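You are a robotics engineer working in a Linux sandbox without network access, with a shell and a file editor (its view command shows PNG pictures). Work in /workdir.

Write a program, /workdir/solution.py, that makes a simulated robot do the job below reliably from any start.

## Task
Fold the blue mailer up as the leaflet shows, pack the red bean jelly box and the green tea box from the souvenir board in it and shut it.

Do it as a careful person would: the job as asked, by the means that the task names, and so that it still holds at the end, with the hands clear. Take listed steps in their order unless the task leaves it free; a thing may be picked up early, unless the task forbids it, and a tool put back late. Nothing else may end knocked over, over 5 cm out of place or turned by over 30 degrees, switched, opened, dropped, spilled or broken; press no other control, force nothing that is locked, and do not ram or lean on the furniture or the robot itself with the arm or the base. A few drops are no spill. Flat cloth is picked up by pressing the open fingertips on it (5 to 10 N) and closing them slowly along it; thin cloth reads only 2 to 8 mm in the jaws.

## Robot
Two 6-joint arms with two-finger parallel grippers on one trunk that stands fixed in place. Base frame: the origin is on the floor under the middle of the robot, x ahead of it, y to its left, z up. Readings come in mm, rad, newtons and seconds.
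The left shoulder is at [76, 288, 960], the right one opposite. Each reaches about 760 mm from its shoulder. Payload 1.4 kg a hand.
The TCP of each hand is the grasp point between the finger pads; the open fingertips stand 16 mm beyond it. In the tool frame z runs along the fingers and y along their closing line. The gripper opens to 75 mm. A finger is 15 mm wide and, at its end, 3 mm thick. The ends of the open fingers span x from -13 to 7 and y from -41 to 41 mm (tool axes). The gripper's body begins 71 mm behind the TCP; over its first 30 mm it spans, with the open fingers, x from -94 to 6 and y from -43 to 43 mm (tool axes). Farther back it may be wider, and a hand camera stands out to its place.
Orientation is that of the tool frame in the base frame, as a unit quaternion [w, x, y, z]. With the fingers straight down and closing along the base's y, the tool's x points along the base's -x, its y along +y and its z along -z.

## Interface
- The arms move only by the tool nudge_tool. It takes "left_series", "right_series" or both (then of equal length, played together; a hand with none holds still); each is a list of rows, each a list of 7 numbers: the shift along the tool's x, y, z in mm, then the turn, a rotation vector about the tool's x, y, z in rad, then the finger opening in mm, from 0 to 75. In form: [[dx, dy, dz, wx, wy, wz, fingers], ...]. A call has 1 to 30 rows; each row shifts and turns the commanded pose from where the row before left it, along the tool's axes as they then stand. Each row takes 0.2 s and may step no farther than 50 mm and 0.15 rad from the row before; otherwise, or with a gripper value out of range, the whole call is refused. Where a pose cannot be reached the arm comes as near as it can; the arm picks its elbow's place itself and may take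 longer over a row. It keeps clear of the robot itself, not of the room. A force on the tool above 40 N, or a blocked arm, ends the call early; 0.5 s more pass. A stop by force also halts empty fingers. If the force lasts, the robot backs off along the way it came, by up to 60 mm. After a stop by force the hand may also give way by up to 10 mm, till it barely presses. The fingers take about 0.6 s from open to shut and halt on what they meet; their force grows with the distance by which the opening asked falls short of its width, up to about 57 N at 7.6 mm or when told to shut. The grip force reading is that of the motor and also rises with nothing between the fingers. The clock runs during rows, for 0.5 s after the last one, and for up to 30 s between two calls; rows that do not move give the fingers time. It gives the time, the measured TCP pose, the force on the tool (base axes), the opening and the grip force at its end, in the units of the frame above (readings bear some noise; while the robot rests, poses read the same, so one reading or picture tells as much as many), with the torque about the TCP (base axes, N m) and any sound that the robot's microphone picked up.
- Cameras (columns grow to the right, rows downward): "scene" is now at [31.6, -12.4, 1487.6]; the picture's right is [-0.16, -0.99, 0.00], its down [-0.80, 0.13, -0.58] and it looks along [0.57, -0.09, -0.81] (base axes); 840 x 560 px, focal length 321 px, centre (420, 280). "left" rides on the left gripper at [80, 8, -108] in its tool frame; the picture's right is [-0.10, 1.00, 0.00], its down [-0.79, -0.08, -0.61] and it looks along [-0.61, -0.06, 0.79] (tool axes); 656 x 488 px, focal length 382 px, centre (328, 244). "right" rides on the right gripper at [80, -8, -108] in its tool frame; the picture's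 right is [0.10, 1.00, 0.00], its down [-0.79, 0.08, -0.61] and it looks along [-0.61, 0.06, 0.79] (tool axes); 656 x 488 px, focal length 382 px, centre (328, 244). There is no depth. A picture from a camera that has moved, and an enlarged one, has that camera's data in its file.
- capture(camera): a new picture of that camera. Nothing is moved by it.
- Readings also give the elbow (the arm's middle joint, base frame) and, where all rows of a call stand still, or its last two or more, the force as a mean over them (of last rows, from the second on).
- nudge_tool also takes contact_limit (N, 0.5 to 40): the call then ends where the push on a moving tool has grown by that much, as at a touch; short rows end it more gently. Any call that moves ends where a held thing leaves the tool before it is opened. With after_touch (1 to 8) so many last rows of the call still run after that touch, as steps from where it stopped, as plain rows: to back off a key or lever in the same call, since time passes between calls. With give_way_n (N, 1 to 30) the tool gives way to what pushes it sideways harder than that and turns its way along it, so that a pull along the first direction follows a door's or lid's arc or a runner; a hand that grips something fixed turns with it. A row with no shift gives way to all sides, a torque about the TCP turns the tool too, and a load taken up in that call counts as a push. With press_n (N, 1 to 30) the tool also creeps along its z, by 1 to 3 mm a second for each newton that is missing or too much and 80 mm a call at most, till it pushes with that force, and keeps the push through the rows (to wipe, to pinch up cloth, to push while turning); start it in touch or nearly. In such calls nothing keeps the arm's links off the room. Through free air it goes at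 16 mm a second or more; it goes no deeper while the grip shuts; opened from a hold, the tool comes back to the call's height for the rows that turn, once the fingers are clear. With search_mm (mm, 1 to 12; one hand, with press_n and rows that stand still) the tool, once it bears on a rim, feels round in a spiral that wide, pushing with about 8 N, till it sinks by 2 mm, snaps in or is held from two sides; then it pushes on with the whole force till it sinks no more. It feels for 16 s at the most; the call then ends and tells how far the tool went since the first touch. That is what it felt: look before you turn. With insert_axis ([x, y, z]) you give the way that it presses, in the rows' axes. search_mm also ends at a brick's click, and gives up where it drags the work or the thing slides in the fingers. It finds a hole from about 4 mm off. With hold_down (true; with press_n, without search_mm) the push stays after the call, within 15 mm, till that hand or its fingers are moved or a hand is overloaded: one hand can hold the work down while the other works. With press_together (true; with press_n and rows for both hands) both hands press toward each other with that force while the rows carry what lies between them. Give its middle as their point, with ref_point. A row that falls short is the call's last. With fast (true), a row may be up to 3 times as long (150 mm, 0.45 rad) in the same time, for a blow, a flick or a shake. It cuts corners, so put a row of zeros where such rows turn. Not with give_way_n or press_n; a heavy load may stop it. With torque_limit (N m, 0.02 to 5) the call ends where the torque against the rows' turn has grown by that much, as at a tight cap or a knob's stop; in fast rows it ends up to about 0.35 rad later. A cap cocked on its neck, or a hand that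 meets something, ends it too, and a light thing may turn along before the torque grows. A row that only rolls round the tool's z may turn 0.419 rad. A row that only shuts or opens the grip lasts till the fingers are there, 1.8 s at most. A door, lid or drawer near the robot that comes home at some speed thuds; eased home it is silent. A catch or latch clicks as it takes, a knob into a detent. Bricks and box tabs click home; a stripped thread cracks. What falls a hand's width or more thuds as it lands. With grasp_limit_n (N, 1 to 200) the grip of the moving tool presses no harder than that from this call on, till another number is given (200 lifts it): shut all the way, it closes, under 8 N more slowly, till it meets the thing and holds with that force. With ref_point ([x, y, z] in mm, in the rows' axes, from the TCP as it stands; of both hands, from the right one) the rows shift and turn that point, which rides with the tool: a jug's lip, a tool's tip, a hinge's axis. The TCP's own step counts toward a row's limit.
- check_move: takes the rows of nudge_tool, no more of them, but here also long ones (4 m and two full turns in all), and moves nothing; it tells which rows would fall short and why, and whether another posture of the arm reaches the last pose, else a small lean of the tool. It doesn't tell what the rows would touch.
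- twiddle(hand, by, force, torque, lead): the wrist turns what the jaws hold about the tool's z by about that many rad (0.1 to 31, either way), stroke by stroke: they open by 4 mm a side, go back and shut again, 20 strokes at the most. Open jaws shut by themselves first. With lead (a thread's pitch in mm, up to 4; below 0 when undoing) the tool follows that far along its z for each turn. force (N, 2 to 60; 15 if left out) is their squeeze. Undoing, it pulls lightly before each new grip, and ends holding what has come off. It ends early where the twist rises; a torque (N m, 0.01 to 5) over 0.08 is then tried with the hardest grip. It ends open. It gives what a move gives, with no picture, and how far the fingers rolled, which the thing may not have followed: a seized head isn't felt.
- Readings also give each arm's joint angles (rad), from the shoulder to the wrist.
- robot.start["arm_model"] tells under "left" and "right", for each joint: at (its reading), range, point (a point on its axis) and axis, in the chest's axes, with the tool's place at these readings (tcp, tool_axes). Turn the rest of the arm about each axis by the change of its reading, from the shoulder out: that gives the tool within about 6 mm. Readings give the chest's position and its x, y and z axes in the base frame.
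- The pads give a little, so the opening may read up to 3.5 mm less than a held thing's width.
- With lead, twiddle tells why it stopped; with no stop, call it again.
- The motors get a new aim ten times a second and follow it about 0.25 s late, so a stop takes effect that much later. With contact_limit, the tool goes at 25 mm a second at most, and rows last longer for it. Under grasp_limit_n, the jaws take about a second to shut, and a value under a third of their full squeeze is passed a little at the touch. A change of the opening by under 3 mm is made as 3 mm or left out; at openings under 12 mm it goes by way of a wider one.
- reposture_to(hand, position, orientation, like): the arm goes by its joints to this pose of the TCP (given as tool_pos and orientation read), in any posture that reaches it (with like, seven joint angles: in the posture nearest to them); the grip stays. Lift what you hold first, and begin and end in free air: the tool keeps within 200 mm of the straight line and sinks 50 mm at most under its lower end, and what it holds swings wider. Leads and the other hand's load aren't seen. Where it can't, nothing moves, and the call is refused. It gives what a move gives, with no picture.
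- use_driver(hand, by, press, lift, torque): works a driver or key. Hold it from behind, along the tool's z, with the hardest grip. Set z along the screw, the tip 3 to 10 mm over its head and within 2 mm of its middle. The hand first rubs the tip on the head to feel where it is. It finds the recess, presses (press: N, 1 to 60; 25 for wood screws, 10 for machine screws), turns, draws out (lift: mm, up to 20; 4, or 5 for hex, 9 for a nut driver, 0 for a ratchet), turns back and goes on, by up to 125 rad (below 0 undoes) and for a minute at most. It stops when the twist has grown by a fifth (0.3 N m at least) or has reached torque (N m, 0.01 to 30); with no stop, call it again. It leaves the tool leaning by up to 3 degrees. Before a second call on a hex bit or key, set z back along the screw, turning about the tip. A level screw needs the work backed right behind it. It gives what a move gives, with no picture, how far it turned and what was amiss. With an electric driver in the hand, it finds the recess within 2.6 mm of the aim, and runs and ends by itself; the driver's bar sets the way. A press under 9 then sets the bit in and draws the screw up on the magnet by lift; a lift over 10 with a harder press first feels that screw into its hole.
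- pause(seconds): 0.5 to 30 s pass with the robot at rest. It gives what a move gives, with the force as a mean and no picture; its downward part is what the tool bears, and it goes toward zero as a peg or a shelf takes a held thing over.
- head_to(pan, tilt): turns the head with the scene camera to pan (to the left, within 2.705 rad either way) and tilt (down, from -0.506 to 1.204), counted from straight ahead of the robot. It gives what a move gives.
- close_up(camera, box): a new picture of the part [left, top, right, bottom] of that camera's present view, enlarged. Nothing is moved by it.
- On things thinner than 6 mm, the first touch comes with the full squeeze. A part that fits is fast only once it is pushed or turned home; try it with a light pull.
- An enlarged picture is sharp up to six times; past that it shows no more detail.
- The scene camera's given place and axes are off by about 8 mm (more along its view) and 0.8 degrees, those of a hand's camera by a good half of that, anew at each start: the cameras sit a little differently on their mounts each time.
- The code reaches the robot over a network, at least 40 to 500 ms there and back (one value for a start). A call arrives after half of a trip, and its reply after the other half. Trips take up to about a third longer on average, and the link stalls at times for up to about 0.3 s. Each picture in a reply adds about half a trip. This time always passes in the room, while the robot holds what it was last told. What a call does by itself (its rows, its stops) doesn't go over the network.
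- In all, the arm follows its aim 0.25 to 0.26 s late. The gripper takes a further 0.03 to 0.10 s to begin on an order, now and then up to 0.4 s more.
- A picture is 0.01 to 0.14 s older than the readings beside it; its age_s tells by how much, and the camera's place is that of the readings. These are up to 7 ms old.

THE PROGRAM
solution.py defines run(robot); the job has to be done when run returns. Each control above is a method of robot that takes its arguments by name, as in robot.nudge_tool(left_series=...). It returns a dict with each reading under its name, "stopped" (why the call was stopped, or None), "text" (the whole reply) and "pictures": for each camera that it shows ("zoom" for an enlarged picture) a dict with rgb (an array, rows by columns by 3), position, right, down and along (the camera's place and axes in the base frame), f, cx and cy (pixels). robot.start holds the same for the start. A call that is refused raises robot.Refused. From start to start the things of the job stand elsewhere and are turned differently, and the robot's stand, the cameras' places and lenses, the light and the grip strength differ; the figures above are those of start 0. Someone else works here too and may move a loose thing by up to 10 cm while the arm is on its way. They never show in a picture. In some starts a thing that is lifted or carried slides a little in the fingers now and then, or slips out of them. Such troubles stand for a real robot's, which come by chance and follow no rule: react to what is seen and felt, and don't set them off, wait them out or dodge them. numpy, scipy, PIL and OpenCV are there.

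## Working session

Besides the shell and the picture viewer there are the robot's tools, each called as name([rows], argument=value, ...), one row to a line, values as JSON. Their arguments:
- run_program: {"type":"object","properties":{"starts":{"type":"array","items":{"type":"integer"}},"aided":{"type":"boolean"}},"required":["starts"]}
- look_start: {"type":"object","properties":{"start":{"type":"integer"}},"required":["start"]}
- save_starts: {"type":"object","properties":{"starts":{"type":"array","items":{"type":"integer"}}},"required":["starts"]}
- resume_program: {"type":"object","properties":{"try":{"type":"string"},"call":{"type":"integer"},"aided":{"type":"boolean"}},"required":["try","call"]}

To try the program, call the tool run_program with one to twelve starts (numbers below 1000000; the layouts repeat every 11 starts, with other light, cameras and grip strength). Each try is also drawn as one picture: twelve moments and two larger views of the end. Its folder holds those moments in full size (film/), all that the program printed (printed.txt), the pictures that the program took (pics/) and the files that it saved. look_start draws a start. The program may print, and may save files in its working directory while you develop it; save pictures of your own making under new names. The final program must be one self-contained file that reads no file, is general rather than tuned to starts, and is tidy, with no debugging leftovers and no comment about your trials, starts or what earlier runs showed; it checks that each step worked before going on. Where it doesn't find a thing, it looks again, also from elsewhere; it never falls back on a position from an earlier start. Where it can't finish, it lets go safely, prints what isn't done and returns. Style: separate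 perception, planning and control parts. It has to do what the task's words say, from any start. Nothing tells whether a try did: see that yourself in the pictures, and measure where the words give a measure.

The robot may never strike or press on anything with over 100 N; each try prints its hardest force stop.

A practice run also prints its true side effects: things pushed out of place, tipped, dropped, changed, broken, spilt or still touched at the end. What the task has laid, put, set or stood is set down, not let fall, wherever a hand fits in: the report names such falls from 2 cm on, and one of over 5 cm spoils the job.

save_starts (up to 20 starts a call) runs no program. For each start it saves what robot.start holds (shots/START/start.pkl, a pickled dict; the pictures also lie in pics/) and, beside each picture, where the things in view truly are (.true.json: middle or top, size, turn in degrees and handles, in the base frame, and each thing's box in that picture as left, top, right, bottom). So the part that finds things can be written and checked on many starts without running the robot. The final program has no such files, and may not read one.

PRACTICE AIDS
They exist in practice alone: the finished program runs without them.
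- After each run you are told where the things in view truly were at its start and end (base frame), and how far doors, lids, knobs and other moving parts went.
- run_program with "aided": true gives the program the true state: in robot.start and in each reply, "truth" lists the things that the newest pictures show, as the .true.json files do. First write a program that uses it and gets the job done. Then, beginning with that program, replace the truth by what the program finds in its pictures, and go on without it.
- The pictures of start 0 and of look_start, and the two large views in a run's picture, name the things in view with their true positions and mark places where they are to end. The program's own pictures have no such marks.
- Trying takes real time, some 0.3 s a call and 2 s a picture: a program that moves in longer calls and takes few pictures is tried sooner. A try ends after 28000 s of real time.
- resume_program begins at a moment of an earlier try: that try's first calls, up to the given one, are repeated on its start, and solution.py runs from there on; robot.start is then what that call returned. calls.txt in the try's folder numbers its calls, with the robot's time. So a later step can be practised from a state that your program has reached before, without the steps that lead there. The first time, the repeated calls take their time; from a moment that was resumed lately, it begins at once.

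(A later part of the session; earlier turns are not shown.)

run_program(starts=[22,23,24,25,26,27,28,29,30,31,32], aided=true)

```text
start 22: the program ran to its end; ended at 1728 s after 942 calls; force stops 1, the hardest at 40 N; side effects: none; picture: runs/083_start22/film.png
truly, at the start (base frame, mm): blue mailer middle [442.0, 122.0, 744.0], turned -74.0 degrees; red bean jelly box middle [491.0, -261.0, 760.0], turned -116.0 degrees; blue mailer inside top [446.0, 123.0, 746.0], turned -74.0 degrees; green tea box middle [579.0, -303.0, 759.0], turned -116.0 degrees; blue mailer front wall middle [357.0, 97.0, 744.0], turned to 0.0 degrees (shut 90.0, open 0.0); blue mailer left front ear middle [326.0, 208.0, 744.0], turned to -0.0 degrees (shut 90.0, open 0.0); blue mailer right front ear middle [390.0, -13.0, 744.0], turned to -0.0 degrees (shut 90.0, open 0.0); blue mailer left outer wall middle [407.0, 243.0, 744.0], turned to -0.0 degrees (shut 90.0, open 0.0); blue mailer right outer wall middle [477.0, 1.0, 744.0], turned to -0.0 degrees (shut 90.0, open 0.0); blue mailer left wall top middle [397.0, 277.0, 744.0], turned to 0.0 degrees (shut 90.0, open 0.0); blue mailer back wall middle [528.0, 147.0, 744.0], turned to -0.0 degrees (shut 90.0, open 0.0); blue mailer right wall top middle [487.0, -33.0, 744.0], turned to 0.0 degrees (shut 90.0, open 0.0); blue mailer left inner wall middle [387.0, 311.0, 744.0], turned to 0.0 degrees (shut 90.0, open 0.0); blue mailer left back ear middle [494.0, 257.0, 744.0], turned to 0.0 degrees (shut 90.0, open 0.0); blue mailer right inner wall middle [497.0, -67.0, 744.0], turned to 0.0 degrees (shut 90.0, open 0.0); blue mailer right back ear middle [558.0, 36.0, 744.0], turned to 0.0 degrees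 (shut 90.0, open 0.0)
truly, at the end (base frame, mm): blue mailer middle [440.0, 115.0, 744.0], turned -62.0 degrees; blue mailer left wall top middle [398.0, 194.0, 809.0], turned to 87.2 degrees (shut 90.0, open 0.0); blue mailer left outer wall middle [396.0, 197.0, 777.0], turned to 89.6 degrees (shut 90.0, open 0.0); blue mailer left inner wall middle [400.0, 191.0, 778.0], turned to 92.1 degrees (shut 90.0, open 0.0); blue mailer left front ear middle [370.0, 179.0, 776.0], turned to 89.5 degrees (shut 90.0, open 0.0); blue mailer left lid wing middle [404.0, 185.0, 783.0], turned to 97.4 degrees (shut 90.0, open 0.0); souvenir board middle [537.0, -283.0, 748.0], turned -116.0 degrees; blue mailer lid middle [441.0, 115.0, 807.0], turned to 91.5 degrees (shut 90.0, open 0.0)
truly, parts that move: blue mailer front wall turns from 90 (shut) to 0 (open) degrees: 0 at the start, 0 to 142.7 on the way, 89.4 at the end; blue mailer left front ear turns from 90 (shut) to 0 (open) degrees: -0 at the start, -13.3 to 147.3 on the way, 89.5 at the end; blue mailer right front ear turns from 90 (shut) to 0 (open) degrees: -0 at the start, -13.3 to 153.6 on the way, 89.5 at the end; blue mailer left outer wall turns from 90 (shut) to 0 (open) degrees: -0 at the start, -0 to 90.4 on the way, 89.6 at the end; blue mailer right outer wall turns from 90 (shut) to 0 (open) degrees: -0 at the start, -0 to 90.4 on the way, 89.6 at the end; blue mailer left wall top turns from 90 (shut) to 0 (open) degrees: 0 at the start, -0.2 to 98.2 on the way, 87.2 at the end; blue mailer back wall turns from 90 (shut) to 0 (open) degrees: -0 at the start, -0.1 to 148.9 on the way, 91 at the end; blue mailer right wall top turns from 90 (shut) to 0 (open) degrees: 0 at the start, -0.3 to 99.6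 on the way, 89.4 at the end
DONE rais-front rais-front ~ rais-tuck ~ lift-lid fold-the fold-the ~ fold-bearL fold-bearR fold-fearL fold-fearR rais-L set-back roll-L rais-R roll-R ! roll-R pack-red pack-green fold-wingL fold-wingR bend-tuck ~ tuck-lid shut-lid shut-lid shut-lid shut-lid The mailer is folded up, packed and shut. cpu 184 wall 2613

start 23: the program ran to its end; ended at 1617 s after 868 calls; force stops 0; side effects: none; picture: runs/083_start23/film.png
truly, at the start (base frame, mm): blue mailer middle [415.0, 178.0, 748.0], turned -67.0 degrees; red bean jelly box middle [588.0, -74.0, 762.0], turned -170.0 degrees; blue mailer inside top [418.0, 179.0, 749.0], turned -67.0 degrees; green tea box middle [604.0, -161.0, 762.0], turned -170.0 degrees; blue mailer left front ear middle [289.0, 249.0, 748.0], turned to -0.0 degrees (shut 90.0, open 0.0); blue mailer front wall middle [333.0, 143.0, 748.0], turned to 0.0 degrees (shut 90.0, open 0.0); blue mailer left outer wall middle [365.0, 293.0, 748.0], turned to -0.0 degrees (shut 90.0, open 0.0); blue mailer left wall top middle [351.0, 326.0, 748.0], turned to 0.0 degrees (shut 90.0, open 0.0); blue mailer left inner wall middle [337.0, 359.0, 748.0], turned to 0.0 degrees (shut 90.0, open 0.0); blue mailer left back ear middle [450.0, 318.0, 748.0], turned to 0.0 degrees (shut 90.0, open 0.0); blue mailer back wall middle [497.0, 213.0, 748.0], turned to -0.0 degrees (shut 90.0, open 0.0); blue mailer right front ear middle [380.0, 37.0, 748.0], turned to -0.0 degrees (shut 90.0, open 0.0); blue mailer right outer wall middle [465.0, 62.0, 748.0], turned to -0.0 degrees (shut 90.0, open 0.0); blue mailer right back ear middle [541.0, 107.0, 748.0], turned to 0.0 degrees (shut 90.0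, open 0.0); blue mailer right wall top middle [479.0, 29.0, 748.0], turned to 0.0 degrees (shut 90.0, open 0.0); blue mailer left lid wing middle [535.0, 345.0, 748.0], turned to 0.0 degrees (shut 90.0, open 0.0)
truly, at the end (base frame, mm): blue mailer middle [424.0, 138.0, 748.0], turned -82.0 degrees; blue mailer left wall top middle [411.0, 227.0, 814.0], turned to 82.1 degrees (shut 90.0, open 0.0); blue mailer left front ear middle [380.0, 223.0, 779.0], turned to 89.5 degrees (shut 90.0, open 0.0); blue mailer left outer wall middle [411.0, 230.0, 781.0], turned to 89.6 degrees (shut 90.0, open 0.0); blue mailer left inner wall middle [412.0, 223.0, 782.0], turned to 97.2 degrees (shut 90.0, open 0.0); blue mailer left lid wing middle [414.0, 215.0, 787.0], turned to 100.2 degrees (shut 90.0, open 0.0); blue mailer lid middle [424.0, 138.0, 811.0], turned to 91.4 degrees (shut 90.0, open 0.0); blue mailer front wall middle [367.0, 130.0, 780.0], turned to 89.4 degrees (shut 90.0, open 0.0); blue mailer tuck flap middle [370.0, 131.0, 779.0], turned to 88.2 degrees (shut 90.0, open 0.0); blue mailer back wall middle [479.0, 145.0, 781.0], turned to 91.0 degrees (shut 90.0, open 0.0)
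truly, parts that move: blue mailer left front ear turns from 90 (shut) to 0 (open) degrees: -0 at the start, -6.4 to 153.3 on the way, 89.5 at the end; blue mailer front wall turns from 90 (shut) to 0 (open) degrees: 0 at the start, 0 to 139.2 on the way, 89.4 at the end; blue mailer left outer wall turns from 90 (shut) to 0 (open) degrees: -0 at the start, -0 to 90.4 on the way, 89.6 at the end; blue mailer left wall top turns from 90 (shut) to 0 (open) degrees: 0 at the start, -0.1 to 97.9 on the way, 82.1 at the end; blue mailer left inner wall turns from 90 (shut) to 0 (open) degrees: 0 at the start, 0 to 105.4 on the way, 97.2 at the end; blue mailer left back ear turns from 90 (shut) to 0 (open) degrees: 0 at the start, -27.9 to 142.6 on the way, 89.5 at the end; blue mailer back wall turns from 90 (shut) to 0 (open) degrees: -0 at the start, -0 to 148.2 on the way, 91 at the end; blue mailer right front ear turns from 90 (shut) to 0 (open) degrees: -0 at the start, -6.4 to 152.7 on the way, 89.5 at the end
DONE rais-front rais-front ~ rais-tuck lift-lid fold-the fold-the ~ fold-bearL fold-bearR fold-fearL fold-fearR rais-L set-back roll-L rais-R roll-R pack-red pack-green fold-wingL fold-wingR bend-tuck tuck-lid tuck-lid shut-lid The mailer is folded up, packed and shut. cpu 148 wall 2527

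start 24: the program ran to its end; ended at 1404 s after 894 calls; force stops 0; side effects: none; picture: runs/083_start24/film.png
truly, at the start (base frame, mm): blue mailer middle [422.0, 282.0, 746.0], turned -55.0 degrees; red bean jelly box middle [566.0, -69.0, 761.0], turned 166.0 degrees; blue mailer inside top [426.0, 284.0, 748.0], turned -55.0 degrees; green tea box middle [542.0, -168.0, 762.0], turned 166.0 degrees; blue mailer front wall middle [350.0, 231.0, 746.0], turned to 0.0 degrees (shut 90.0, open 0.0); blue mailer left front ear middle [284.0, 326.0, 746.0], turned to -0.0 degrees (shut 90.0, open 0.0); blue mailer right front ear middle [417.0, 138.0, 746.0], turned to -0.0 degrees (shut 90.0, open 0.0); blue mailer left outer wall middle [350.0, 385.0, 746.0], turned to -0.0 degrees (shut 90.0, open 0.0); blue mailer right outer wall middle [495.0, 179.0, 746.0], turned to -0.0 degrees (shut 90.0, open 0.0); blue mailer left wall top middle [329.0, 414.0, 746.0], turned to 0.0 degrees (shut 90.0, open 0.0); blue mailer back wall middle [495.0, 333.0, 746.0], turned to -0.0 degrees (shut 90.0, open 0.0); blue mailer right wall top middle [515.0, 150.0, 746.0], turned to 0.0 degrees (shut 90.0, open 0.0); blue mailer left inner wall middle [309.0, 443.0, 746.0], turned to 0.0 degrees (shut 90.0, open 0.0); blue mailer left back ear middle [428.0, 427.0, 746.0], turned to 0.0 degrees (shut 90.0, open 0.0); blue mailer right inner wall middle [536.0, 121.0, 746.0], turned to 0.0 degrees (shut 90.0, open 0.0); blue mailer right back ear middle [560.0, 238.0, 746.0], turned to 0.0 degrees (shut 90.0, open 0.0)
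truly, at the end (base frame, mm): blue mailer middle [401.0, 116.0, 746.0], turned -64.0 degrees; blue mailer left wall top middle [362.0, 197.0, 812.0], turned to 85.7 degrees (shut 90.0, open 0.0); blue mailer left outer wall middle [360.0, 200.0, 779.0], turned to 89.6 degrees (shut 90.0, open 0.0); blue mailer left inner wall middle [363.0, 194.0, 780.0], turned to 93.7 degrees (shut 90.0, open 0.0); blue mailer left lid wing middle [368.0, 187.0, 785.0], turned to 98.0 degrees (shut 90.0, open 0.0); blue mailer left front ear middle [333.0, 183.0, 778.0], turned to 89.5 degrees (shut 90.0, open 0.0); blue mailer lid middle [401.0, 116.0, 809.0], turned to 91.4 degrees (shut 90.0, open 0.0); blue mailer back wall middle [451.0, 140.0, 779.0], turned to 91.1 degrees (shut 90.0, open 0.0)
truly, parts that move: blue mailer front wall turns from 90 (shut) to 0 (open) degrees: 0 at the start, 0 to 140.8 on the way, 89.3 at the end; blue mailer left front ear turns from 90 (shut) to 0 (open) degrees: -0 at the start, -9.1 to 151.8 on the way, 89.5 at the end; blue mailer right front ear turns from 90 (shut) to 0 (open) degrees: -0 at the start, -9.1 to 152.5 on the way, 89.5 at the end; blue mailer left outer wall turns from 90 (shut) to 0 (open) degrees: -0 at the start, -0 to 90.4 on the way, 89.6 at the end; blue mailer right outer wall turns from 90 (shut) to 0 (open) degrees: -0 at the start, -0.1 to 90.4 on the way, 89.6 at the end; blue mailer left wall top turns from 90 (shut) to 0 (open) degrees: 0 at the start, -0.1 to 98.4 on the way, 85.7 at the end; blue mailer back wall turns from 90 (shut) to 0 (open) degrees: -0 at the start, -0 to 148.5 on the way, 91.1 at the end; blue mailer right wall top turns from 90 (shut) to 0 (open) degrees: 0 at the start, -0.2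 to 99.3 on the way, 80.9 at the end
DONE rais-front ~ rais-tuck lift-lid ~ fold-the fold-the ~ fold-bearL fold-bearR fold-fearL fold-fearR rais-L set-back roll-L rais-R roll-R pack-red pack-green fold-wingL fold-wingR ! fold-wingR bend-tuck ~ tuck-lid shut-lid The mailer is folded up, packed and shut. cpu 153 wall 2288

start 25: the program ran to its end; ended at 1844 s after 1037 calls; force stops 1, the hardest at 40 N; side effects: none; picture: runs/083_start25/film.png
truly, at the start (base frame, mm): blue mailer middle [460.0, 40.0, 743.0], turned -128.0 degrees; red bean jelly box middle [440.0, -352.0, 758.0], turned -147.0 degrees; blue mailer inside top [463.0, 37.0, 744.0], turned -128.0 degrees; green tea box middle [492.0, -430.0, 757.0], turned -147.0 degrees; blue mailer left front ear middle [462.0, 184.0, 743.0], turned to -0.0 degrees (shut 90.0, open 0.0); souvenir board middle [467.0, -393.0, 746.0], turned -147.0 degrees; blue mailer front wall middle [390.0, 94.0, 743.0], turned to 0.0 degrees (shut 90.0, open 0.0); blue mailer left inner wall middle [582.0, 195.0, 743.0], turned to 0.0 degrees (shut 90.0, open 0.0); blue mailer left wall top middle [560.0, 167.0, 743.0], turned to 0.0 degrees (shut 90.0, open 0.0); blue mailer left outer wall middle [538.0, 139.0, 743.0], turned to -0.0 degrees (shut 90.0, open 0.0)
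truly, at the end (base frame, mm): blue mailer middle [497.0, 89.0, 743.0], turned -81.0 degrees; red bean jelly box middle [496.0, 55.0, 755.0], turned -174.0 degrees; blue mailer inside top [501.0, 90.0, 744.0], turned -81.0 degrees; green tea box middle [494.0, 123.0, 754.0], turned -162.0 degrees; souvenir board middle [469.0, -393.0, 746.0], turned -147.0 degrees; blue mailer left wall top middle [483.0, 178.0, 808.0], turned to 87.0 degrees (shut 90.0, open 0.0); blue mailer left outer wall middle [482.0, 182.0, 775.0], turned to 89.6 degrees (shut 90.0, open 0.0); blue mailer left lid wing middle [531.0, 173.0, 867.0], turned to 101.0 degrees (shut 90.0, open 0.0); blue mailer left inner wall middle [483.0, 175.0, 776.0], turned to 92.4 degrees (shut 90.0, open 0.0)
truly, parts that move: blue mailer left front ear turns from 90 (shut) to 0 (open) degrees: -0 at the start, -13.1 to 152 on the way, 89.5 at the end; blue mailer front wall turns from 90 (shut) to 0 (open) degrees: 0 at the start, 0 to 142.7 on the way, 91.1 at the end; blue mailer left inner wall turns from 90 (shut) to 0 (open) degrees: 0 at the start, -0.1 to 107.9 on the way, 92.4 at the end; blue mailer left wall top turns from 90 (shut) to 0 (open) degrees: 0 at the start, -0.1 to 98 on the way, 87 at the end; blue mailer left outer wall turns from 90 (shut) to 0 (open) degrees: -0 at the start, -0 to 90.4 on the way, 89.6 at the end; blue mailer left back ear turns from 90 (shut) to 0 (open) degrees: 0 at the start, -49.3 to 147.8 on the way, 90 at the end; blue mailer right front ear turns from 90 (shut) to 0 (open) degrees: -0 at the start, -13.1 to 153.6 on the way, 89.5 at the end; blue mailer back wall turns from 90 (shut) to 0 (open) degrees: -0 at the start, -0.1 to 153.4 on the way, 90.4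 at the end
DONE rais-front ~ rais-tuck ~ lift-lid fold-the fold-the ~ fold-bearL fold-bearR fold-fearL fold-fearR rais-L set-back roll-L ! roll-L rais-R roll-R pack-red pack-green fold-wingL fold-wingR bend-tuck bend-tuck ! ~ ~ ~ ~ ~ tuck-lid ! tuck-lid ! tuck-lid ! tuck-lid ! tuck-lid ! Gave up (could not tuck the lid in): the lid is not shut. cpu 268 wall 2856

start 26: the program ran to its end; ended at 286 s after 183 calls; force stops 5, the hardest at 47 N; side effects: none; picture: runs/083_start26/film.png
truly, at the start (base frame, mm): blue mailer middle [455.0, -51.0, 736.0], turned -117.0 degrees; red bean jelly box middle [440.0, -319.0, 751.0], turned -151.0 degrees; blue mailer inside top [458.0, -53.0, 738.0], turned -117.0 degrees; green tea box middle [486.0, -404.0, 750.0], turned -151.0 degrees; blue mailer front wall middle [376.0, -11.0, 736.0], turned to 0.0 degrees (shut 90.0, open 0.0); blue mailer right front ear middle [324.0, -113.0, 736.0], turned to -0.0 degrees (shut 90.0, open 0.0); blue mailer left front ear middle [429.0, 91.0, 736.0], turned to -0.0 degrees (shut 90.0, open 0.0); blue mailer right outer wall middle [397.0, -163.0, 736.0], turned to -0.0 degrees (shut 90.0, open 0.0); blue mailer left outer wall middle [512.0, 61.0, 736.0], turned to -0.0 degrees (shut 90.0, open 0.0); blue mailer right wall top middle [381.0, -195.0, 736.0], turned to 0.0 degrees (shut 90.0, open 0.0); blue mailer left wall top middle [529.0, 93.0, 736.0], turned to 0.0 degrees (shut 90.0, open 0.0); blue mailer right inner wall middle [365.0, -226.0, 736.0], turned to 0.0 degrees (shut 90.0, open 0.0); blue mailer left inner wall middle [545.0, 124.0, 736.0], turned to 0.0 degrees (shut 90.0, open 0.0); blue mailer back wall middle [534.0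, -92.0, 736.0], turned to -0.0 degrees (shut 90.0, open 0.0); blue mailer right back ear middle [481.0, -193.0, 736.0], turned to 0.0 degrees (shut 90.0, open 0.0); blue mailer left back ear middle [585.0, 11.0, 736.0], turned to 0.0 degrees (shut 90.0, open 0.0)
truly, at the end (base frame, mm): blue mailer middle [457.0, -56.0, 736.0], turned -117.0 degrees; red bean jelly box middle [440.0, -319.0, 751.0], turned -151.0 degrees; blue mailer inside top [461.0, -58.0, 738.0], turned -117.0 degrees; green tea box middle [486.0, -404.0, 750.0], turned -151.0 degrees; souvenir board middle [464.0, -364.0, 740.0], turned -151.0 degrees; blue mailer right inner wall middle [367.0, -232.0, 736.0], turned to 0.0 degrees (shut 90.0, open 0.0); blue mailer right wall top middle [383.0, -200.0, 736.0], turned to 0.0 degrees (shut 90.0, open 0.0); blue mailer right outer wall middle [400.0, -168.0, 736.0], turned to -0.0 degrees (shut 90.0, open 0.0); blue mailer right back ear middle [483.0, -199.0, 736.0], turned to 0.0 degrees (shut 90.0, open 0.0)
truly, parts that move: blue mailer front wall turns from 90 (shut) to 0 (open) degrees: 0 at the start, -0.6 to 1.3 on the way, 1.3 at the end; blue mailer right front ear turns from 90 (shut) to 0 (open) degrees: -0 at the start, -0 to 0.1 on the way, 0.1 at the end; blue mailer left front ear turns from 90 (shut) to 0 (open) degrees: -0 at the start, -0 to 21.2 on the way, 19.8 at the end; blue mailer right outer wall turns from 90 (shut) to 0 (open) degrees: -0 at the start, -0 to -0 on the way, -0 at the end; blue mailer left outer wall turns from 90 (shut) to 0 (open) degrees: -0 at the start, -0 to -0 on the way, 0 at the end; blue mailer right wall top turns from 90 (shut) to 0 (open) degrees: 0 at the start, 0 to 0 on the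 way, 0 at the end; blue mailer left wall top turns from 90 (shut) to 0 (open) degrees: 0 at the start, 0 to 0 on the way, 0 at the end; blue mailer right inner wall turns from 90 (shut) to 0 (open) degrees: 0 at the start, 0 to 0 on the way, 0 at the end
DONE rais-front ! rais-front ! rais-front ! rais-front ! rais-front ! rais-fearL Gave up (could not raise the flap front): the mailer is not folded up, the red bean jelly  cpu 36 wall 369

start 27: the program ran to its end; ended at 1562 s after 831 calls; force stops 0; side effects: none; picture: runs/083_start27/film.png
truly, at the start (base frame, mm): blue mailer middle [441.0, 222.0, 742.0], turned -67.0 degrees; red bean jelly box middle [571.0, -101.0, 756.0], turned -116.0 degrees; blue mailer inside top [444.0, 224.0, 744.0], turned -67.0 degrees; green tea box middle [663.0, -146.0, 756.0], turned -116.0 degrees; blue mailer front wall middle [359.0, 187.0, 742.0], turned to 0.0 degrees (shut 90.0, open 0.0); blue mailer left front ear middle [314.0, 293.0, 742.0], turned to -0.0 degrees (shut 90.0, open 0.0); blue mailer right front ear middle [406.0, 82.0, 742.0], turned to -0.0 degrees (shut 90.0, open 0.0); blue mailer left outer wall middle [390.0, 338.0, 742.0], turned to -0.0 degrees (shut 90.0, open 0.0); blue mailer right outer wall middle [491.0, 107.0, 742.0], turned to -0.0 degrees (shut 90.0, open 0.0); blue mailer back wall middle [522.0, 258.0, 742.0], turned to -0.0 degrees (shut 90.0, open 0.0); blue mailer left wall top middle [376.0, 371.0, 742.0], turned to 0.0 degrees (shut 90.0, open 0.0); blue mailer right wall top middle [505.0, 74.0, 742.0], turned to 0.0 degrees (shut 90.0, open 0.0); blue mailer left back ear middle [475.0, 363.0, 742.0], turned to 0.0 degrees (shut 90.0, open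 0.0); blue mailer right back ear middle [567.0, 152.0, 742.0], turned to 0.0 degrees (shut 90.0, open 0.0); blue mailer left inner wall middle [362.0, 403.0, 742.0], turned to 0.0 degrees (shut 90.0, open 0.0); blue mailer right inner wall middle [519.0, 41.0, 742.0], turned to 0.0 degrees (shut 90.0, open 0.0)
truly, at the end (base frame, mm): blue mailer middle [418.0, 129.0, 742.0], turned -85.0 degrees; blue mailer left wall top middle [410.0, 219.0, 807.0], turned to 85.9 degrees (shut 90.0, open 0.0); blue mailer left front ear middle [378.0, 216.0, 774.0], turned to 89.5 degrees (shut 90.0, open 0.0); blue mailer left outer wall middle [409.0, 222.0, 775.0], turned to 89.6 degrees (shut 90.0, open 0.0); blue mailer left inner wall middle [410.0, 215.0, 776.0], turned to 93.4 degrees (shut 90.0, open 0.0); blue mailer left lid wing middle [412.0, 208.0, 781.0], turned to 97.1 degrees (shut 90.0, open 0.0); blue mailer lid middle [419.0, 129.0, 805.0], turned to 91.3 degrees (shut 90.0, open 0.0); blue mailer front wall middle [362.0, 124.0, 774.0], turned to 89.3 degrees (shut 90.0, open 0.0); blue mailer tuck flap middle [365.0, 124.0, 773.0], turned to 88.3 degrees (shut 90.0, open 0.0)
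truly, parts that move: blue mailer front wall turns from 90 (shut) to 0 (open) degrees: 0 at the start, 0 to 140.2 on the way, 89.3 at the end; blue mailer left front ear turns from 90 (shut) to 0 (open) degrees: -0 at the start, -7.7 to 149.8 on the way, 89.5 at the end; blue mailer right front ear turns from 90 (shut) to 0 (open) degrees: -0 at the start, -7.7 to 150.4 on the way, 89.5 at the end; blue mailer left outer wall turns from 90 (shut) to 0 (open) degrees: -0 at the start, -0 to 90.4 on the way, 89.6 at the end; blue mailer right outer wall turns from 90 (shut) to 0 (open) degrees: -0 at the start, -0.1 to 90.4 on the way, 89.6 at the end; blue mailer back wall turns from 90 (shut) to 0 (open) degrees: -0 at the start, -0.1 to 147 on the way, 91.1 at the end; blue mailer left wall top turns from 90 (shut) to 0 (open) degrees: 0 at the start, 0 to 98.1 on the way, 85.9 at the end; blue mailer right wall top turns from 90 (shut) to 0 (open) degrees: 0 at the start, -0.2 to 99.6 on the way, 83.6 at the end
DONE rais-front rais-front ~ rais-tuck lift-lid fold-the fold-the ~ fold-bearL fold-bearR fold-fearL fold-fearR rais-L set-back roll-L rais-R roll-R pack-red pack-green fold-wingL fold-wingR bend-tuck tuck-lid shut-lid The mailer is folded up, packed and shut. cpu 144 wall 2454

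start 28: the program ran to its end; ended at 1701 s after 919 calls; force stops 0; side effects: none; picture: runs/083_start28/film.png
truly, at the start (base frame, mm): blue mailer middle [471.0, 229.0, 750.0], turned 52.0 degrees; red bean jelly box middle [443.0, -77.0, 765.0], turned -144.0 degrees; blue mailer inside top [468.0, 231.0, 751.0], turned 52.0 degrees; green tea box middle [496.0, -149.0, 764.0], turned -144.0 degrees; blue mailer tuck flap middle [267.0, 390.0, 750.0], turned to -0.0 degrees (shut 90.0, open 0.0); blue mailer right lid wing middle [398.0, 421.0, 750.0], turned to 0.0 degrees (shut 90.0, open 0.0); blue mailer lid middle [332.0, 338.0, 750.0], turned to -0.0 degrees (shut 90.0, open 0.0); blue mailer left lid wing middle [267.0, 255.0, 750.0], turned to 0.0 degrees (shut 90.0, open 0.0); blue mailer back wall middle [401.0, 284.0, 750.0], turned to -0.0 degrees (shut 90.0, open 0.0); blue mailer right back ear middle [473.0, 373.0, 750.0], turned to 0.0 degrees (shut 90.0, open 0.0); blue mailer left back ear middle [331.0, 192.0, 750.0], turned to 0.0 degrees (shut 90.0, open 0.0); souvenir board middle [471.0, -115.0, 754.0], turned -144.0 degrees; blue mailer right outer wall middle [549.0, 328.0, 750.0], turned to -0.0 degrees (shut 90.0, open 0.0); blue mailer right wall top middle [571.0, 356.0, 750.0], turned to 0.0 degrees (shut 90.0, open 0.0); blue mailer right inner wall middle [593.0, 384.0, 750.0], turned to 0.0 degrees (shut 90.0, open 0.0)
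truly, at the end (base frame, mm): blue mailer middle [404.0, 117.0, 750.0], turned -64.0 degrees; blue mailer left wall top middle [364.0, 198.0, 815.0], turned to 88.7 degrees (shut 90.0, open 0.0); blue mailer left outer wall middle [363.0, 201.0, 783.0], turned to 89.6 degrees (shut 90.0, open 0.0); blue mailer left inner wall middle [366.0, 194.0, 783.0], turned to 90.6 degrees (shut 90.0, open 0.0); blue mailer left front ear middle [336.0, 184.0, 781.0], turned to 89.5 degrees (shut 90.0, open 0.0); blue mailer left lid wing middle [371.0, 187.0, 789.0], turned to 100.2 degrees (shut 90.0, open 0.0); blue mailer lid middle [405.0, 117.0, 813.0], turned to 91.3 degrees (shut 90.0, open 0.0); blue mailer back wall middle [454.0, 141.0, 783.0], turned to 91.1 degrees (shut 90.0, open 0.0); blue mailer tuck flap middle [356.0, 93.0, 781.0], turned to 88.3 degrees (shut 90.0, open 0.0); blue mailer front wall middle [353.0, 92.0, 782.0], turned to 89.3 degrees (shut 90.0, open 0.0)
truly, parts that move: blue mailer tuck flap turns from 90 (shut) to 0 (open) degrees: -0 at the start, -7.4 to 114 on the way, 88.3 at the end; blue mailer right lid wing turns from 90 (shut) to 0 (open) degrees: 0 at the start, 0 to 163.9 on the way, 97.6 at the end; blue mailer lid turns from 90 (shut) to 0 (open) degrees: -0 at the start, -37.3 to 91.3 on the way, 91.3 at the end; blue mailer left lid wing turns from 90 (shut) to 0 (open) degrees: 0 at the start, 0 to 168.4 on the way, 100.2 at the end; blue mailer back wall turns from 90 (shut) to 0 (open) degrees: -0 at the start, -0.3 to 149.1 on the way, 91.1 at the end; blue mailer right back ear turns from 90 (shut) to 0 (open) degrees: 0 at the start, -32.1 to 145.9 on the way, 90 at the end; blue mailer left back ear turns from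 90 (shut) to 0 (open) degrees: 0 at the start, -32.1 to 150.8 on the way, 89.5 at the end; blue mailer right outer wall turns from 90 (shut) to 0 (open) degrees: -0 at the start, -0 to 90.4 on the way, 89.6 at the end
DONE rais-front rais-tuck ~ rais-front ~ lift-lid fold-the fold-the ~ ~ fold-bearL ~ fold-bearR fold-fearL fold-fearR rais-L set-back roll-L rais-R roll-R pack-red ~ pack-green fold-wingL fold-wingR bend-tuck tuck-lid shut-lid The mailer is folded up, packed and shut. cpu 192 wall 2741

start 29: the program ran to its end; ended at 577 s after 296 calls; force stops 0; side effects: none; picture: runs/083_start29/film.png
truly, at the start (base frame, mm): blue mailer middle [492.0, 360.0, 741.0], turned -77.0 degrees; red bean jelly box middle [403.0, -84.0, 757.0], turned -112.0 degrees; blue mailer inside top [496.0, 360.0, 743.0], turned -77.0 degrees; green tea box middle [490.0, -119.0, 756.0], turned -112.0 degrees; blue mailer front wall middle [405.0, 339.0, 741.0], turned to 0.0 degrees (shut 90.0, open 0.0); blue mailer right front ear middle [433.0, 227.0, 741.0], turned to -0.0 degrees (shut 90.0, open 0.0); blue mailer left front ear middle [380.0, 451.0, 741.0], turned to -0.0 degrees (shut 90.0, open 0.0); souvenir board middle [449.0, -102.0, 745.0], turned -112.0 degrees; blue mailer right outer wall middle [521.0, 237.0, 741.0], turned to -0.0 degrees (shut 90.0, open 0.0); blue mailer right wall top middle [529.0, 202.0, 741.0], turned to 0.0 degrees (shut 90.0, open 0.0); blue mailer left outer wall middle [462.0, 482.0, 741.0], turned to -0.0 degrees (shut 90.0, open 0.0); blue mailer right inner wall middle [537.0, 168.0, 741.0], turned to 0.0 degrees (shut 90.0, open 0.0); blue mailer left wall top middle [454.0, 517.0, 741.0],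 turned to 0.0 degrees (shut 90.0, open 0.0); blue mailer left inner wall middle [446.0, 551.0, 741.0], turned to 0.0 degrees (shut 90.0, open 0.0); blue mailer back wall middle [578.0, 380.0, 741.0], turned to -0.0 degrees (shut 90.0, open 0.0); blue mailer right back ear middle [604.0, 268.0, 741.0], turned to 0.0 degrees (shut 90.0, open 0.0)
truly, at the end (base frame, mm): blue mailer middle [461.0, 209.0, 741.0], turned -3.0 degrees; red bean jelly box middle [401.0, -83.0, 757.0], turned -109.0 degrees; blue mailer inside top [461.0, 213.0, 743.0], turned -3.0 degrees; green tea box middle [490.0, -119.0, 756.0], turned -112.0 degrees; blue mailer left lid wing middle [360.0, 317.0, 852.0], turned to 0.1 degrees (shut 90.0, open 0.0); blue mailer tuck flap middle [467.0, 341.0, 931.0], turned to 8.0 degrees (shut 90.0, open 0.0); blue mailer lid middle [466.0, 312.0, 852.0], turned to 0.4 degrees (shut 90.0, open 0.0); blue mailer left back ear middle [349.0, 283.0, 770.0], turned to 0.1 degrees (shut 90.0, open 0.0); blue mailer back wall middle [464.0, 279.0, 772.0], turned to 66.9 degrees (shut 90.0, open 0.0); blue mailer left inner wall middle [264.0, 218.0, 742.0], turned to -0.0 degrees (shut 90.0, open 0.0); blue mailer left wall top middle [299.0, 217.0, 742.0], turned to 0.1 degrees (shut 90.0, open 0.0); blue mailer left outer wall middle [335.0, 215.0, 741.0], turned to -0.0 degrees (shut 90.0, open 0.0); blue mailer right lid wing middle [572.0, 308.0, 852.0], turned to 0.0 degrees (shut 90.0, open 0.0); blue mailer left front ear middle [348.0, 152.0, 776.0], turned to 37.7 degrees (shut 90.0, open 0.0); blue mailer right back ear middle [579.0, 273.0, 770.0], turned to -1.2 degrees (shut 90.0, open 0.0); blue mailer front wall middle [457.0, 134.0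, 768.0], turned to 54.3 degrees (shut 90.0, open 0.0)
truly, parts that move: blue mailer front wall turns from 90 (shut) to 0 (open) degrees: 0 at the start, -0.3 to 93.9 on the way, 54.3 at the end; blue mailer right front ear turns from 90 (shut) to 0 (open) degrees: -0 at the start, -0 to 0.2 on the way, 0.2 at the end; blue mailer left front ear turns from 90 (shut) to 0 (open) degrees: -0 at the start, -0 to 87 on the way, 37.7 at the end; blue mailer right outer wall turns from 90 (shut) to 0 (open) degrees: -0 at the start, -0 to 3.9 on the way, 0 at the end; blue mailer right wall top turns from 90 (shut) to 0 (open) degrees: 0 at the start, 0 to 0 on the way, -0 at the end; blue mailer left outer wall turns from 90 (shut) to 0 (open) degrees: -0 at the start, -0 to 0.1 on the way, -0 at the end; blue mailer right inner wall turns from 90 (shut) to 0 (open) degrees: 0 at the start, 0 to 0 on the way, 0 at the end; blue mailer left wall top turns from 90 (shut) to 0 (open) degrees: 0 at the start, -0.1 to 0.1 on the way, 0.1 at the end
DONE rais-fearL ~ rais-front rais-tuck lift-lid set-front set-front set-front set-front set-front Gave up (could not set the front wall upright): the mailer is not folded up, the red bean  cpu 75 wall 853

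start 30: the program ran to its end; ended at 1823 s after 962 calls; force stops 0; side effects: none; picture: runs/083_start30/film.png
truly, at the start (base frame, mm): blue mailer middle [451.0, 256.0, 744.0], turned -89.0 degrees; red bean jelly box middle [445.0, -147.0, 759.0], turned -98.0 degrees; blue mailer inside top [455.0, 256.0, 746.0], turned -89.0 degrees; green tea box middle [542.0, -160.0, 758.0], turned -98.0 degrees; blue mailer front wall middle [362.0, 254.0, 744.0], turned to 0.0 degrees (shut 90.0, open 0.0); blue mailer right front ear middle [365.0, 139.0, 744.0], turned to -0.0 degrees (shut 90.0, open 0.0); blue mailer left front ear middle [361.0, 369.0, 744.0], turned to -0.0 degrees (shut 90.0, open 0.0); blue mailer right outer wall middle [453.0, 130.0, 744.0], turned to -0.0 degrees (shut 90.0, open 0.0); blue mailer right wall top middle [453.0, 94.0, 744.0], turned to 0.0 degrees (shut 90.0, open 0.0); blue mailer left outer wall middle [449.0, 382.0, 744.0], turned to -0.0 degrees (shut 90.0, open 0.0); blue mailer right inner wall middle [454.0, 59.0, 744.0], turned to 0.0 degrees (shut 90.0, open 0.0); blue mailer left wall top middle [448.0, 418.0, 744.0], turned to 0.0 degrees (shut 90.0, open 0.0); blue mailer back wall middle [540.0, 257.0, 744.0], turned to -0.0 degrees (shut 90.0, open 0.0); blue mailer right back ear middle [540.0, 142.0, 744.0], turned to 0.0 degrees (shut 90.0, open 0.0); blue mailer left inner wall middle [448.0, 453.0, 744.0], turned to 0.0 degrees (shut 90.0, open 0.0); blue mailer left back ear middle [537.0, 372.0, 744.0], turned to 0.0 degrees (shut 90.0, open 0.0)
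truly, at the end (base frame, mm): blue mailer middle [453.0, 123.0, 744.0], turned -71.0 degrees; blue mailer left wall top middle [422.0, 208.0, 809.0], turned to 93.4 degrees (shut 90.0, open 0.0); blue mailer left outer wall middle [421.0, 211.0, 777.0], turned to 89.6 degrees (shut 90.0, open 0.0); blue mailer left front ear middle [393.0, 197.0, 776.0], turned to 89.5 degrees (shut 90.0, open 0.0); blue mailer left inner wall middle [424.0, 204.0, 777.0], turned to 85.9 degrees (shut 90.0, open 0.0); blue mailer left lid wing middle [427.0, 198.0, 783.0], turned to 96.6 degrees (shut 90.0, open 0.0); blue mailer lid middle [453.0, 123.0, 807.0], turned to 91.3 degrees (shut 90.0, open 0.0)
truly, parts that move: blue mailer front wall turns from 90 (shut) to 0 (open) degrees: 0 at the start, -0.4 to 140.1 on the way, 89.3 at the end; blue mailer right front ear turns from 90 (shut) to 0 (open) degrees: -0 at the start, -7.5 to 150.7 on the way, 89.5 at the end; blue mailer left front ear turns from 90 (shut) to 0 (open) degrees: -0 at the start, -9 to 153.9 on the way, 89.5 at the end; blue mailer right outer wall turns from 90 (shut) to 0 (open) degrees: -0 at the start, -0.1 to 90.4 on the way, 89.6 at the end; blue mailer right wall top turns from 90 (shut) to 0 (open) degrees: 0 at the start, -0.3 to 98.2 on the way, 80.9 at the end; blue mailer left outer wall turns from 90 (shut) to 0 (open) degrees: -0 at the start, -11.6 to 90.4 on the way, 89.6 at the end; blue mailer right inner wall turns from 90 (shut) to 0 (open) degrees: 0 at the start, 0 to 106.5 on the way, 98.4 at the end; blue mailer left wall top turns from 90 (shut) to 0 (open) degrees: 0 at the start, 0 to 98 on the way, 93.4 at the end
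DONE rais-fearL ~ rais-front rais-tuck lift-lid lift-lid ~ fold-the ~ fold-the fold-bearL ~ fold-bearR fold-fearL fold-fearR rais-L set-back ~ roll-L rais-R roll-R pack-red ! pack-red ~ pack-green fold-wingL fold-wingR bend-tuck tuck-lid shut-lid The mailer is folded up, packed and shut. cpu 178 wall 2812

start 31: the program ran to its end; ended at 1782 s after 1017 calls; force stops 0; side effects: none; picture: runs/083_start31/film.png
truly, at the start (base frame, mm): blue mailer middle [380.0, 290.0, 748.0], turned -90.0 degrees; red bean jelly box middle [583.0, -46.0, 763.0], turned 47.0 degrees; blue mailer inside top [384.0, 290.0, 749.0], turned -90.0 degrees; green tea box middle [511.0, 20.0, 763.0], turned 47.0 degrees; blue mailer front wall middle [291.0, 290.0, 748.0], turned to 0.0 degrees (shut 90.0, open 0.0); blue mailer left front ear middle [293.0, 405.0, 748.0], turned to -0.0 degrees (shut 90.0, open 0.0); blue mailer left outer wall middle [380.0, 416.0, 748.0], turned to -0.0 degrees (shut 90.0, open 0.0); blue mailer back wall middle [469.0, 289.0, 748.0], turned to -0.0 degrees (shut 90.0, open 0.0); blue mailer right front ear middle [292.0, 175.0, 748.0], turned to -0.0 degrees (shut 90.0, open 0.0); blue mailer left wall top middle [381.0, 452.0, 748.0], turned to 0.0 degrees (shut 90.0, open 0.0); blue mailer right outer wall middle [379.0, 164.0, 748.0], turned to -0.0 degrees (shut 90.0, open 0.0); blue mailer left back ear middle [468.0, 404.0, 748.0], turned to 0.0 degrees (shut 90.0, open 0.0); blue mailer left inner wall middle [381.0, 487.0, 748.0], turned to 0.0 degrees (shut 90.0, open 0.0); blue mailer right back ear middle [467.0, 174.0, 748.0], turned to 0.0 degrees (shut 90.0, open 0.0); blue mailer right wall top middle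 [379.0, 128.0, 748.0], turned to 0.0 degrees (shut 90.0, open 0.0); blue mailer lid middle [556.0, 289.0, 748.0], turned to -0.0 degrees (shut 90.0, open 0.0)
truly, at the end (base frame, mm): blue mailer middle [379.0, 199.0, 748.0], turned -90.0 degrees; red bean jelly box middle [589.0, -51.0, 763.0], turned 45.0 degrees; blue mailer inside top [383.0, 199.0, 749.0], turned -90.0 degrees; green tea box middle [519.0, 17.0, 763.0], turned 45.0 degrees; blue mailer left lid wing middle [436.0, 305.0, 868.0], turned to 0.3 degrees (shut 90.0, open 0.0); blue mailer left wall top middle [379.0, 289.0, 813.0], turned to 91.7 degrees (shut 90.0, open 0.0); blue mailer left outer wall middle [379.0, 292.0, 781.0], turned to 89.6 degrees (shut 90.0, open 0.0); blue mailer left inner wall middle [379.0, 285.0, 781.0], turned to 87.7 degrees (shut 90.0, open 0.0); blue mailer tuck flap middle [433.0, 199.0, 952.0], turned to 3.3 degrees (shut 90.0, open 0.0); blue mailer lid middle [436.0, 199.0, 868.0], turned to 2.8 degrees (shut 90.0, open 0.0); blue mailer front wall middle [322.0, 199.0, 780.0], turned to 89.3 degrees (shut 90.0, open 0.0); blue mailer back wall middle [437.0, 199.0, 781.0], turned to 88.4 degrees (shut 90.0, open 0.0); blue mailer right front ear middle [348.0, 110.0, 779.0], turned to 93.4 degrees (shut 90.0, open 0.0); blue mailer right lid wing middle [440.0, 93.0, 868.0], turned to -6.8 degrees (shut 90.0, open 0.0); blue mailer right inner wall middle [380.0, 80.0, 834.0], turned to 1.5 degrees (shut 90.0, open 0.0); blue mailer right back ear middle [412.0, 107.0, 780.0], turned to 85.6 degrees (shut 90.0, open 0.0)
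truly, parts that move: blue mailer front wall turns from 90 (shut) to 0 (open) degrees: 0 at the start, 0 to 140.2 on the way, 89.3 at the end; blue mailer left front ear turns from 90 (shut) to 0 (open) degrees: -0 at the start, -7.7 to 156 on the way, 89.5 at the end; blue mailer left outer wall turns from 90 (shut) to 0 (open) degrees: -0 at the start, -0.1 to 90.4 on the way, 89.6 at the end; blue mailer back wall turns from 90 (shut) to 0 (open) degrees: -0 at the start, -0.2 to 146.4 on the way, 88.4 at the end; blue mailer right front ear turns from 90 (shut) to 0 (open) degrees: -0 at the start, -7.7 to 161.2 on the way, 93.4 at the end; blue mailer left wall top turns from 90 (shut) to 0 (open) degrees: 0 at the start, -0.1 to 98 on the way, 91.7 at the end; blue mailer right outer wall turns from 90 (shut) to 0 (open) degrees: -0 at the start, -0 to 90.4 on the way, 50.8 at the end; blue mailer left back ear turns from 90 (shut) to 0 (open) degrees: 0 at the start, -9.9 to 148.5 on the way, 89.5 at the end
DONE rais-front rais-front ~ ~ ~ rais-tuck ~ ~ lift-lid ~ fold-the ~ fold-the ~ ~ fold-bearL fold-bearR set-back fold-bearR fold-fearL fold-fearR rais-L set-back ~ set-back roll-L bend-wingR ~ rais-R ~ roll-R ! roll-R ! roll-R ! roll-R ! roll-R ! Gave up (could not roll the side wall R): the mailer is not folded up, the red bean jelly  cpu 256 wall 2609

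start 32: the program ran to its end; ended at 1489 s after 939 calls; force stops 0; side effects: parcel goods was pushed out of place; picture: runs/083_start32/film.png
truly, at the start (base frame, mm): blue mailer middle [426.0, 267.0, 747.0], turned -61.0 degrees; red bean jelly box middle [577.0, -98.0, 762.0], turned 8.0 degrees; blue mailer inside top [430.0, 269.0, 748.0], turned -61.0 degrees; green tea box middle [564.0, -5.0, 761.0], turned 8.0 degrees; blue mailer front wall middle [349.0, 224.0, 747.0], turned to 0.0 degrees (shut 90.0, open 0.0); blue mailer left front ear middle [294.0, 325.0, 747.0], turned to -0.0 degrees (shut 90.0, open 0.0); blue mailer left outer wall middle [365.0, 377.0, 747.0], turned to -0.0 degrees (shut 90.0, open 0.0); blue mailer left wall top middle [347.0, 409.0, 747.0], turned to 0.0 degrees (shut 90.0, open 0.0); blue mailer back wall middle [504.0, 311.0, 747.0], turned to -0.0 degrees (shut 90.0, open 0.0); blue mailer right front ear middle [406.0, 124.0, 747.0], turned to -0.0 degrees (shut 90.0, open 0.0); blue mailer left inner wall middle [330.0, 439.0, 747.0], turned to 0.0 degrees (shut 90.0, open 0.0); blue mailer left back ear middle [447.0, 411.0, 747.0], turned to 0.0 degrees (shut 90.0, open 0.0); blue mailer right outer wall middle [488.0, 157.0, 747.0], turned to -0.0 degrees (shut 90.0, open 0.0); blue mailer right wall top middle [505.0, 126.0, 747.0], turned to 0.0 degrees (shut 90.0, open 0.0); blue mailer right back ear middle [559.0, 210.0, 747.0], turned to 0.0 degrees (shut 90.0, open 0.0); blue mailer lid middle [580.0, 353.0, 747.0], turned to -0.0 degrees (shut 90.0, open 0.0)
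truly, at the end (base frame, mm): blue mailer middle [408.0, 188.0, 747.0], turned -63.0 degrees; blue mailer left wall top middle [366.0, 268.0, 812.0], turned to 89.1 degrees (shut 90.0, open 0.0); blue mailer left outer wall middle [365.0, 271.0, 780.0], turned to 89.6 degrees (shut 90.0, open 0.0); blue mailer left inner wall middle [368.0, 264.0, 780.0], turned to 90.2 degrees (shut 90.0, open 0.0); blue mailer left lid wing middle [372.0, 259.0, 786.0], turned to 95.8 degrees (shut 90.0, open 0.0); blue mailer left front ear middle [338.0, 253.0, 778.0], turned to 89.5 degrees (shut 90.0, open 0.0); blue mailer lid middle [408.0, 188.0, 810.0], turned to 91.2 degrees (shut 90.0, open 0.0); blue mailer back wall middle [457.0, 213.0, 780.0], turned to 91.2 degrees (shut 90.0, open 0.0); blue mailer tuck flap middle [360.0, 163.0, 778.0], turned to 88.4 degrees (shut 90.0, open 0.0); blue mailer front wall middle [357.0, 161.0, 779.0], turned to 89.2 degrees (shut 90.0, open 0.0); souvenir board middle [522.0, -202.0, 750.0], turned 33.0 degrees; blue mailer right wall top middle [449.0, 108.0, 812.0], turned to 81.3 degrees (shut 90.0, open 0.0); blue mailer right lid wing middle [445.0, 118.0, 786.0], turned to 98.0 degrees (shut 90.0, open 0.0)
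truly, parts that move: blue mailer front wall turns from 90 (shut) to 0 (open) degrees: 0 at the start, 0 to 140.8 on the way, 89.2 at the end; blue mailer left front ear turns from 90 (shut) to 0 (open) degrees: -0 at the start, -9.2 to 150 on the way, 89.5 at the end; blue mailer left outer wall turns from 90 (shut) to 0 (open) degrees: -0 at the start, -0 to 90.4 on the way, 89.6 at the end; blue mailer left wall top turns from 90 (shut) to 0 (open) degrees: 0 at the start, 0 to 98.1 on the way, 89.1 at the end; blue mailer back wall turns from 90 (shut) to 0 (open) degrees: -0 at the start, -0 to 150.7 on the way, 91.2 at the end; blue mailer right front ear turns from 90 (shut) to 0 (open) degrees: -0 at the start, -9.2 to 152.4 on the way, 89.5 at the end; blue mailer left inner wall turns from 90 (shut) to 0 (open) degrees: 0 at the start, 0 to 107.3 on the way, 90.2 at the end; blue mailer left back ear turns from 90 (shut) to 0 (open) degrees: 0 at the start, -38.6 to 150.2 on the way, 89.5 at the end
DONE rais-front ~ rais-tuck lift-lid fold-the ~ fold-the ~ fold-bearL ~ fold-bearR fold-bearR fold-fearL fold-fearR rais-L set-back roll-L rais-R roll-R pack-red ~ pack-green fold-wingL fold-wingR bend-tuck tuck-lid shut-lid The mailer is folded up, packed and shut. cpu 169 wall 2413
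```

```bash
cd /workdir; grep -h "ERR" runs/083_*/log.txt | wc -l; grep -c SAW runs/083_*/log.txt | cut -d: -f2 | paste -sd+ | bc; grep "ERR" runs/083_*/log.txt | sed -E 's/runs.083_start//; s/.log.txt:SAW//; s/( [0-9]\.[0-9]+) .*ERR/\1/' | paste -sd'|' | cut -c1-1800; grep -h -E "PRINT Try" runs/083_*/log.txt | cut -c7-110 | sort | uniq -c; head -16 runs/083_start26/log.txt | cut -c1-260; grep -h READY runs/083_*/log.txt | paste -sd'|'
```

```text
25
22 #886 0.00 x-5 y+15 yaw+11 lid+18 tuck-43|23 #278 0.92 wingL-8|23 #313 0.93 tuck-6|24 #274 0.92 wingL-6|24 #384 0.74 wingL-6|25 #837 0.50 x-3 y+38 lid+23 tuck-21|25 #838 0.14 x-15 y+110 yaw-47 lid+105 tuck+26|25 #875 0.00 y+6 yaw+8 outerL-12|25 #896 0.00 x+4 y+10 yaw+12 outerL-12|25 #917 0.00 x+9 y+4 yaw+21 wingL-8|25 #938 0.00 x-11 y-11 yaw+25 wingL-15|25 #960 0.00 wingL-13|25 #978 0.49 x-6 y+4|25 #979 0.66 x-7 y+4|28 #105 0.00 y-14 yaw-71 lid+90 outerR+78 topR+57 innerR+57 wingR+124 outerL+12|31 #103 0.08 x+35 yaw+76 front-14 back+96 fearR+93 bearR-12 outerR+54 fearL+65 bearL-30 outerL+63 wingL-21|31 #121 0.08 x+40 y-27 yaw+63 front-11 back+89 outerR+50 fearL+78 bearL-25 outerL+72 wingL-26|31 #169 0.00 y-13 yaw+1 front+14 bearL+10 outerL+19 wingL+14|31 #871 0.82 innerR+16|31 #910 0.83 innerR+28|31 #944 0.84 innerR+30|31 #976 0.82 innerR+32|31 #1009 0.81 innerR+32|32 #184 0.59 y+7 bearR+7 bearL+7|32 #225 0.64 y+8 bearR+6 bearL+8
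      1 Trying to bend the tuck flap: the left arm has no free way
      1 Trying to fold in the lid's wingR: the right hand is held up
      1 Trying to pack the red bean jelly box: the box is not where it was seen
      1 Trying to raise the flap front: a move ended early: stopped in row 7 (right hand): the force on the tool
      3 Trying to raise the flap front: a move ended early: stopped in row 8 (right hand): the force on the tool
      1 Trying to raise the flap front: a move ended early: stopped in row 9 (right hand): the force on the tool
      1 Trying to roll the side wall L: a move ended early: stopped in row 8 (left hand): the force on the tool 
      1 Trying to roll the side wall R: a move ended early: stopped in row 2 (left hand): the force on the tool 
      5 Trying to roll the side wall R: the right hand is held up
      5 Trying to tuck the lid in: no way was found to tuck the lid in
{'stopped': 'None', 'text': 'time_s: 6.3\nleft_tool_pos: [28', 'time_s': '6.3', 'chest position': '[0.1, -0.1, 960.0]', 'chest axes': '[[1.0, 0.0, 0.0], [0.0, 1.0, 0', 'head pan, tilt': '[-0.52, 0.965]', 'truth': "[{'name': 'blue mailer', 'cent", 'pictures': '
READY [ 7.7  1.5 -1.4] [0.2 0.  0. ] 0.22 91.9
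GOOD red (array([ 449.2, -317.2]), 29, array([81.1, 33.7, 20.8])) err [0.4 0.3 0. ]
GOOD gre (array([ 495.6, -401.7]), 29, array([68.3, 39.1, 20.4])) err [0.5 0.6 0. ]
SAW #60 0.87 x=462 y=-49 yaw=-117 
STEP raise the flap front: right 2.0 2.0 #60 t=92
  STOP 68 stopped in row 8 (right hand): the force on the tool passed its limit at 44 N (the reading
PRINT Trying to raise the flap front: a move ended early: stopped in row 8 (right hand): the force on the tool passed its limit at 44 N (the readings are from after the stop); the commanded pose is now the measured one
SAW #80 0.86 fearR=6 
STEP raise the flap front: right 2.1 2.1 #80 t=124
  STOP 88 stopped in row 8 (right hand): the force on the tool passed its limit at 47 N (the reading
PRINT Trying to raise the flap front: a move ended early: stopped in row 8 (right hand): the force on the tool passed its limit at 47 N (the readings are from after the stop); the commanded pose is now the measured one
SAW #100 0.86  
STEP raise the flap front: right 5.4 5.4 #100 t=153
  STOP 108 stopped in row 9 (right hand): the force on the tool passed its limit at 45 N (the reading
PRINT Trying to raise the flap front: a move ended early: stopped in row 9 (right hand): the force on the tool passed its limit at 45 N (the readings are from after the stop); the commanded pose is now the measured one
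READY [5.7 4.9 4.8] [0. 0. 0.] 0.92 100.6|READY [-3.2  1.6  2.3] [ 0. -0.  0.] 0.64 103.2|READY [1.8 3.7 4. ] [-0. -0.  0.] 0.37 80.8|READY [15.2  2.8  1.5] [-0.3  0.5  0. ] 0.54 102.0|READY [ 7.7  1.5 -1.4] [0.2 0.  0. ] 0.22 91.9|READY [-2.8 -0.9  3.1] [-0.  -0.1  0. ] -0.06 106.8|READY [3.2 9.4 3.4] [ 0.  -0.2  0. ] 1.26 99.7|READY [-6.7 10.3  4.9] [0. 0. 0.] 0.82 86.8|READY [2.1 0.1 0.7] [0.1 0.1 0. ] -0.13 98.5|READY [-1.5  3.3  4.9] [0. 0. 0.] 0.61 90.2|READY [-2.4 10.7  4.6] [-0.1 -0.1  0. ] 1.16 87.7bash: bc: command not found
```

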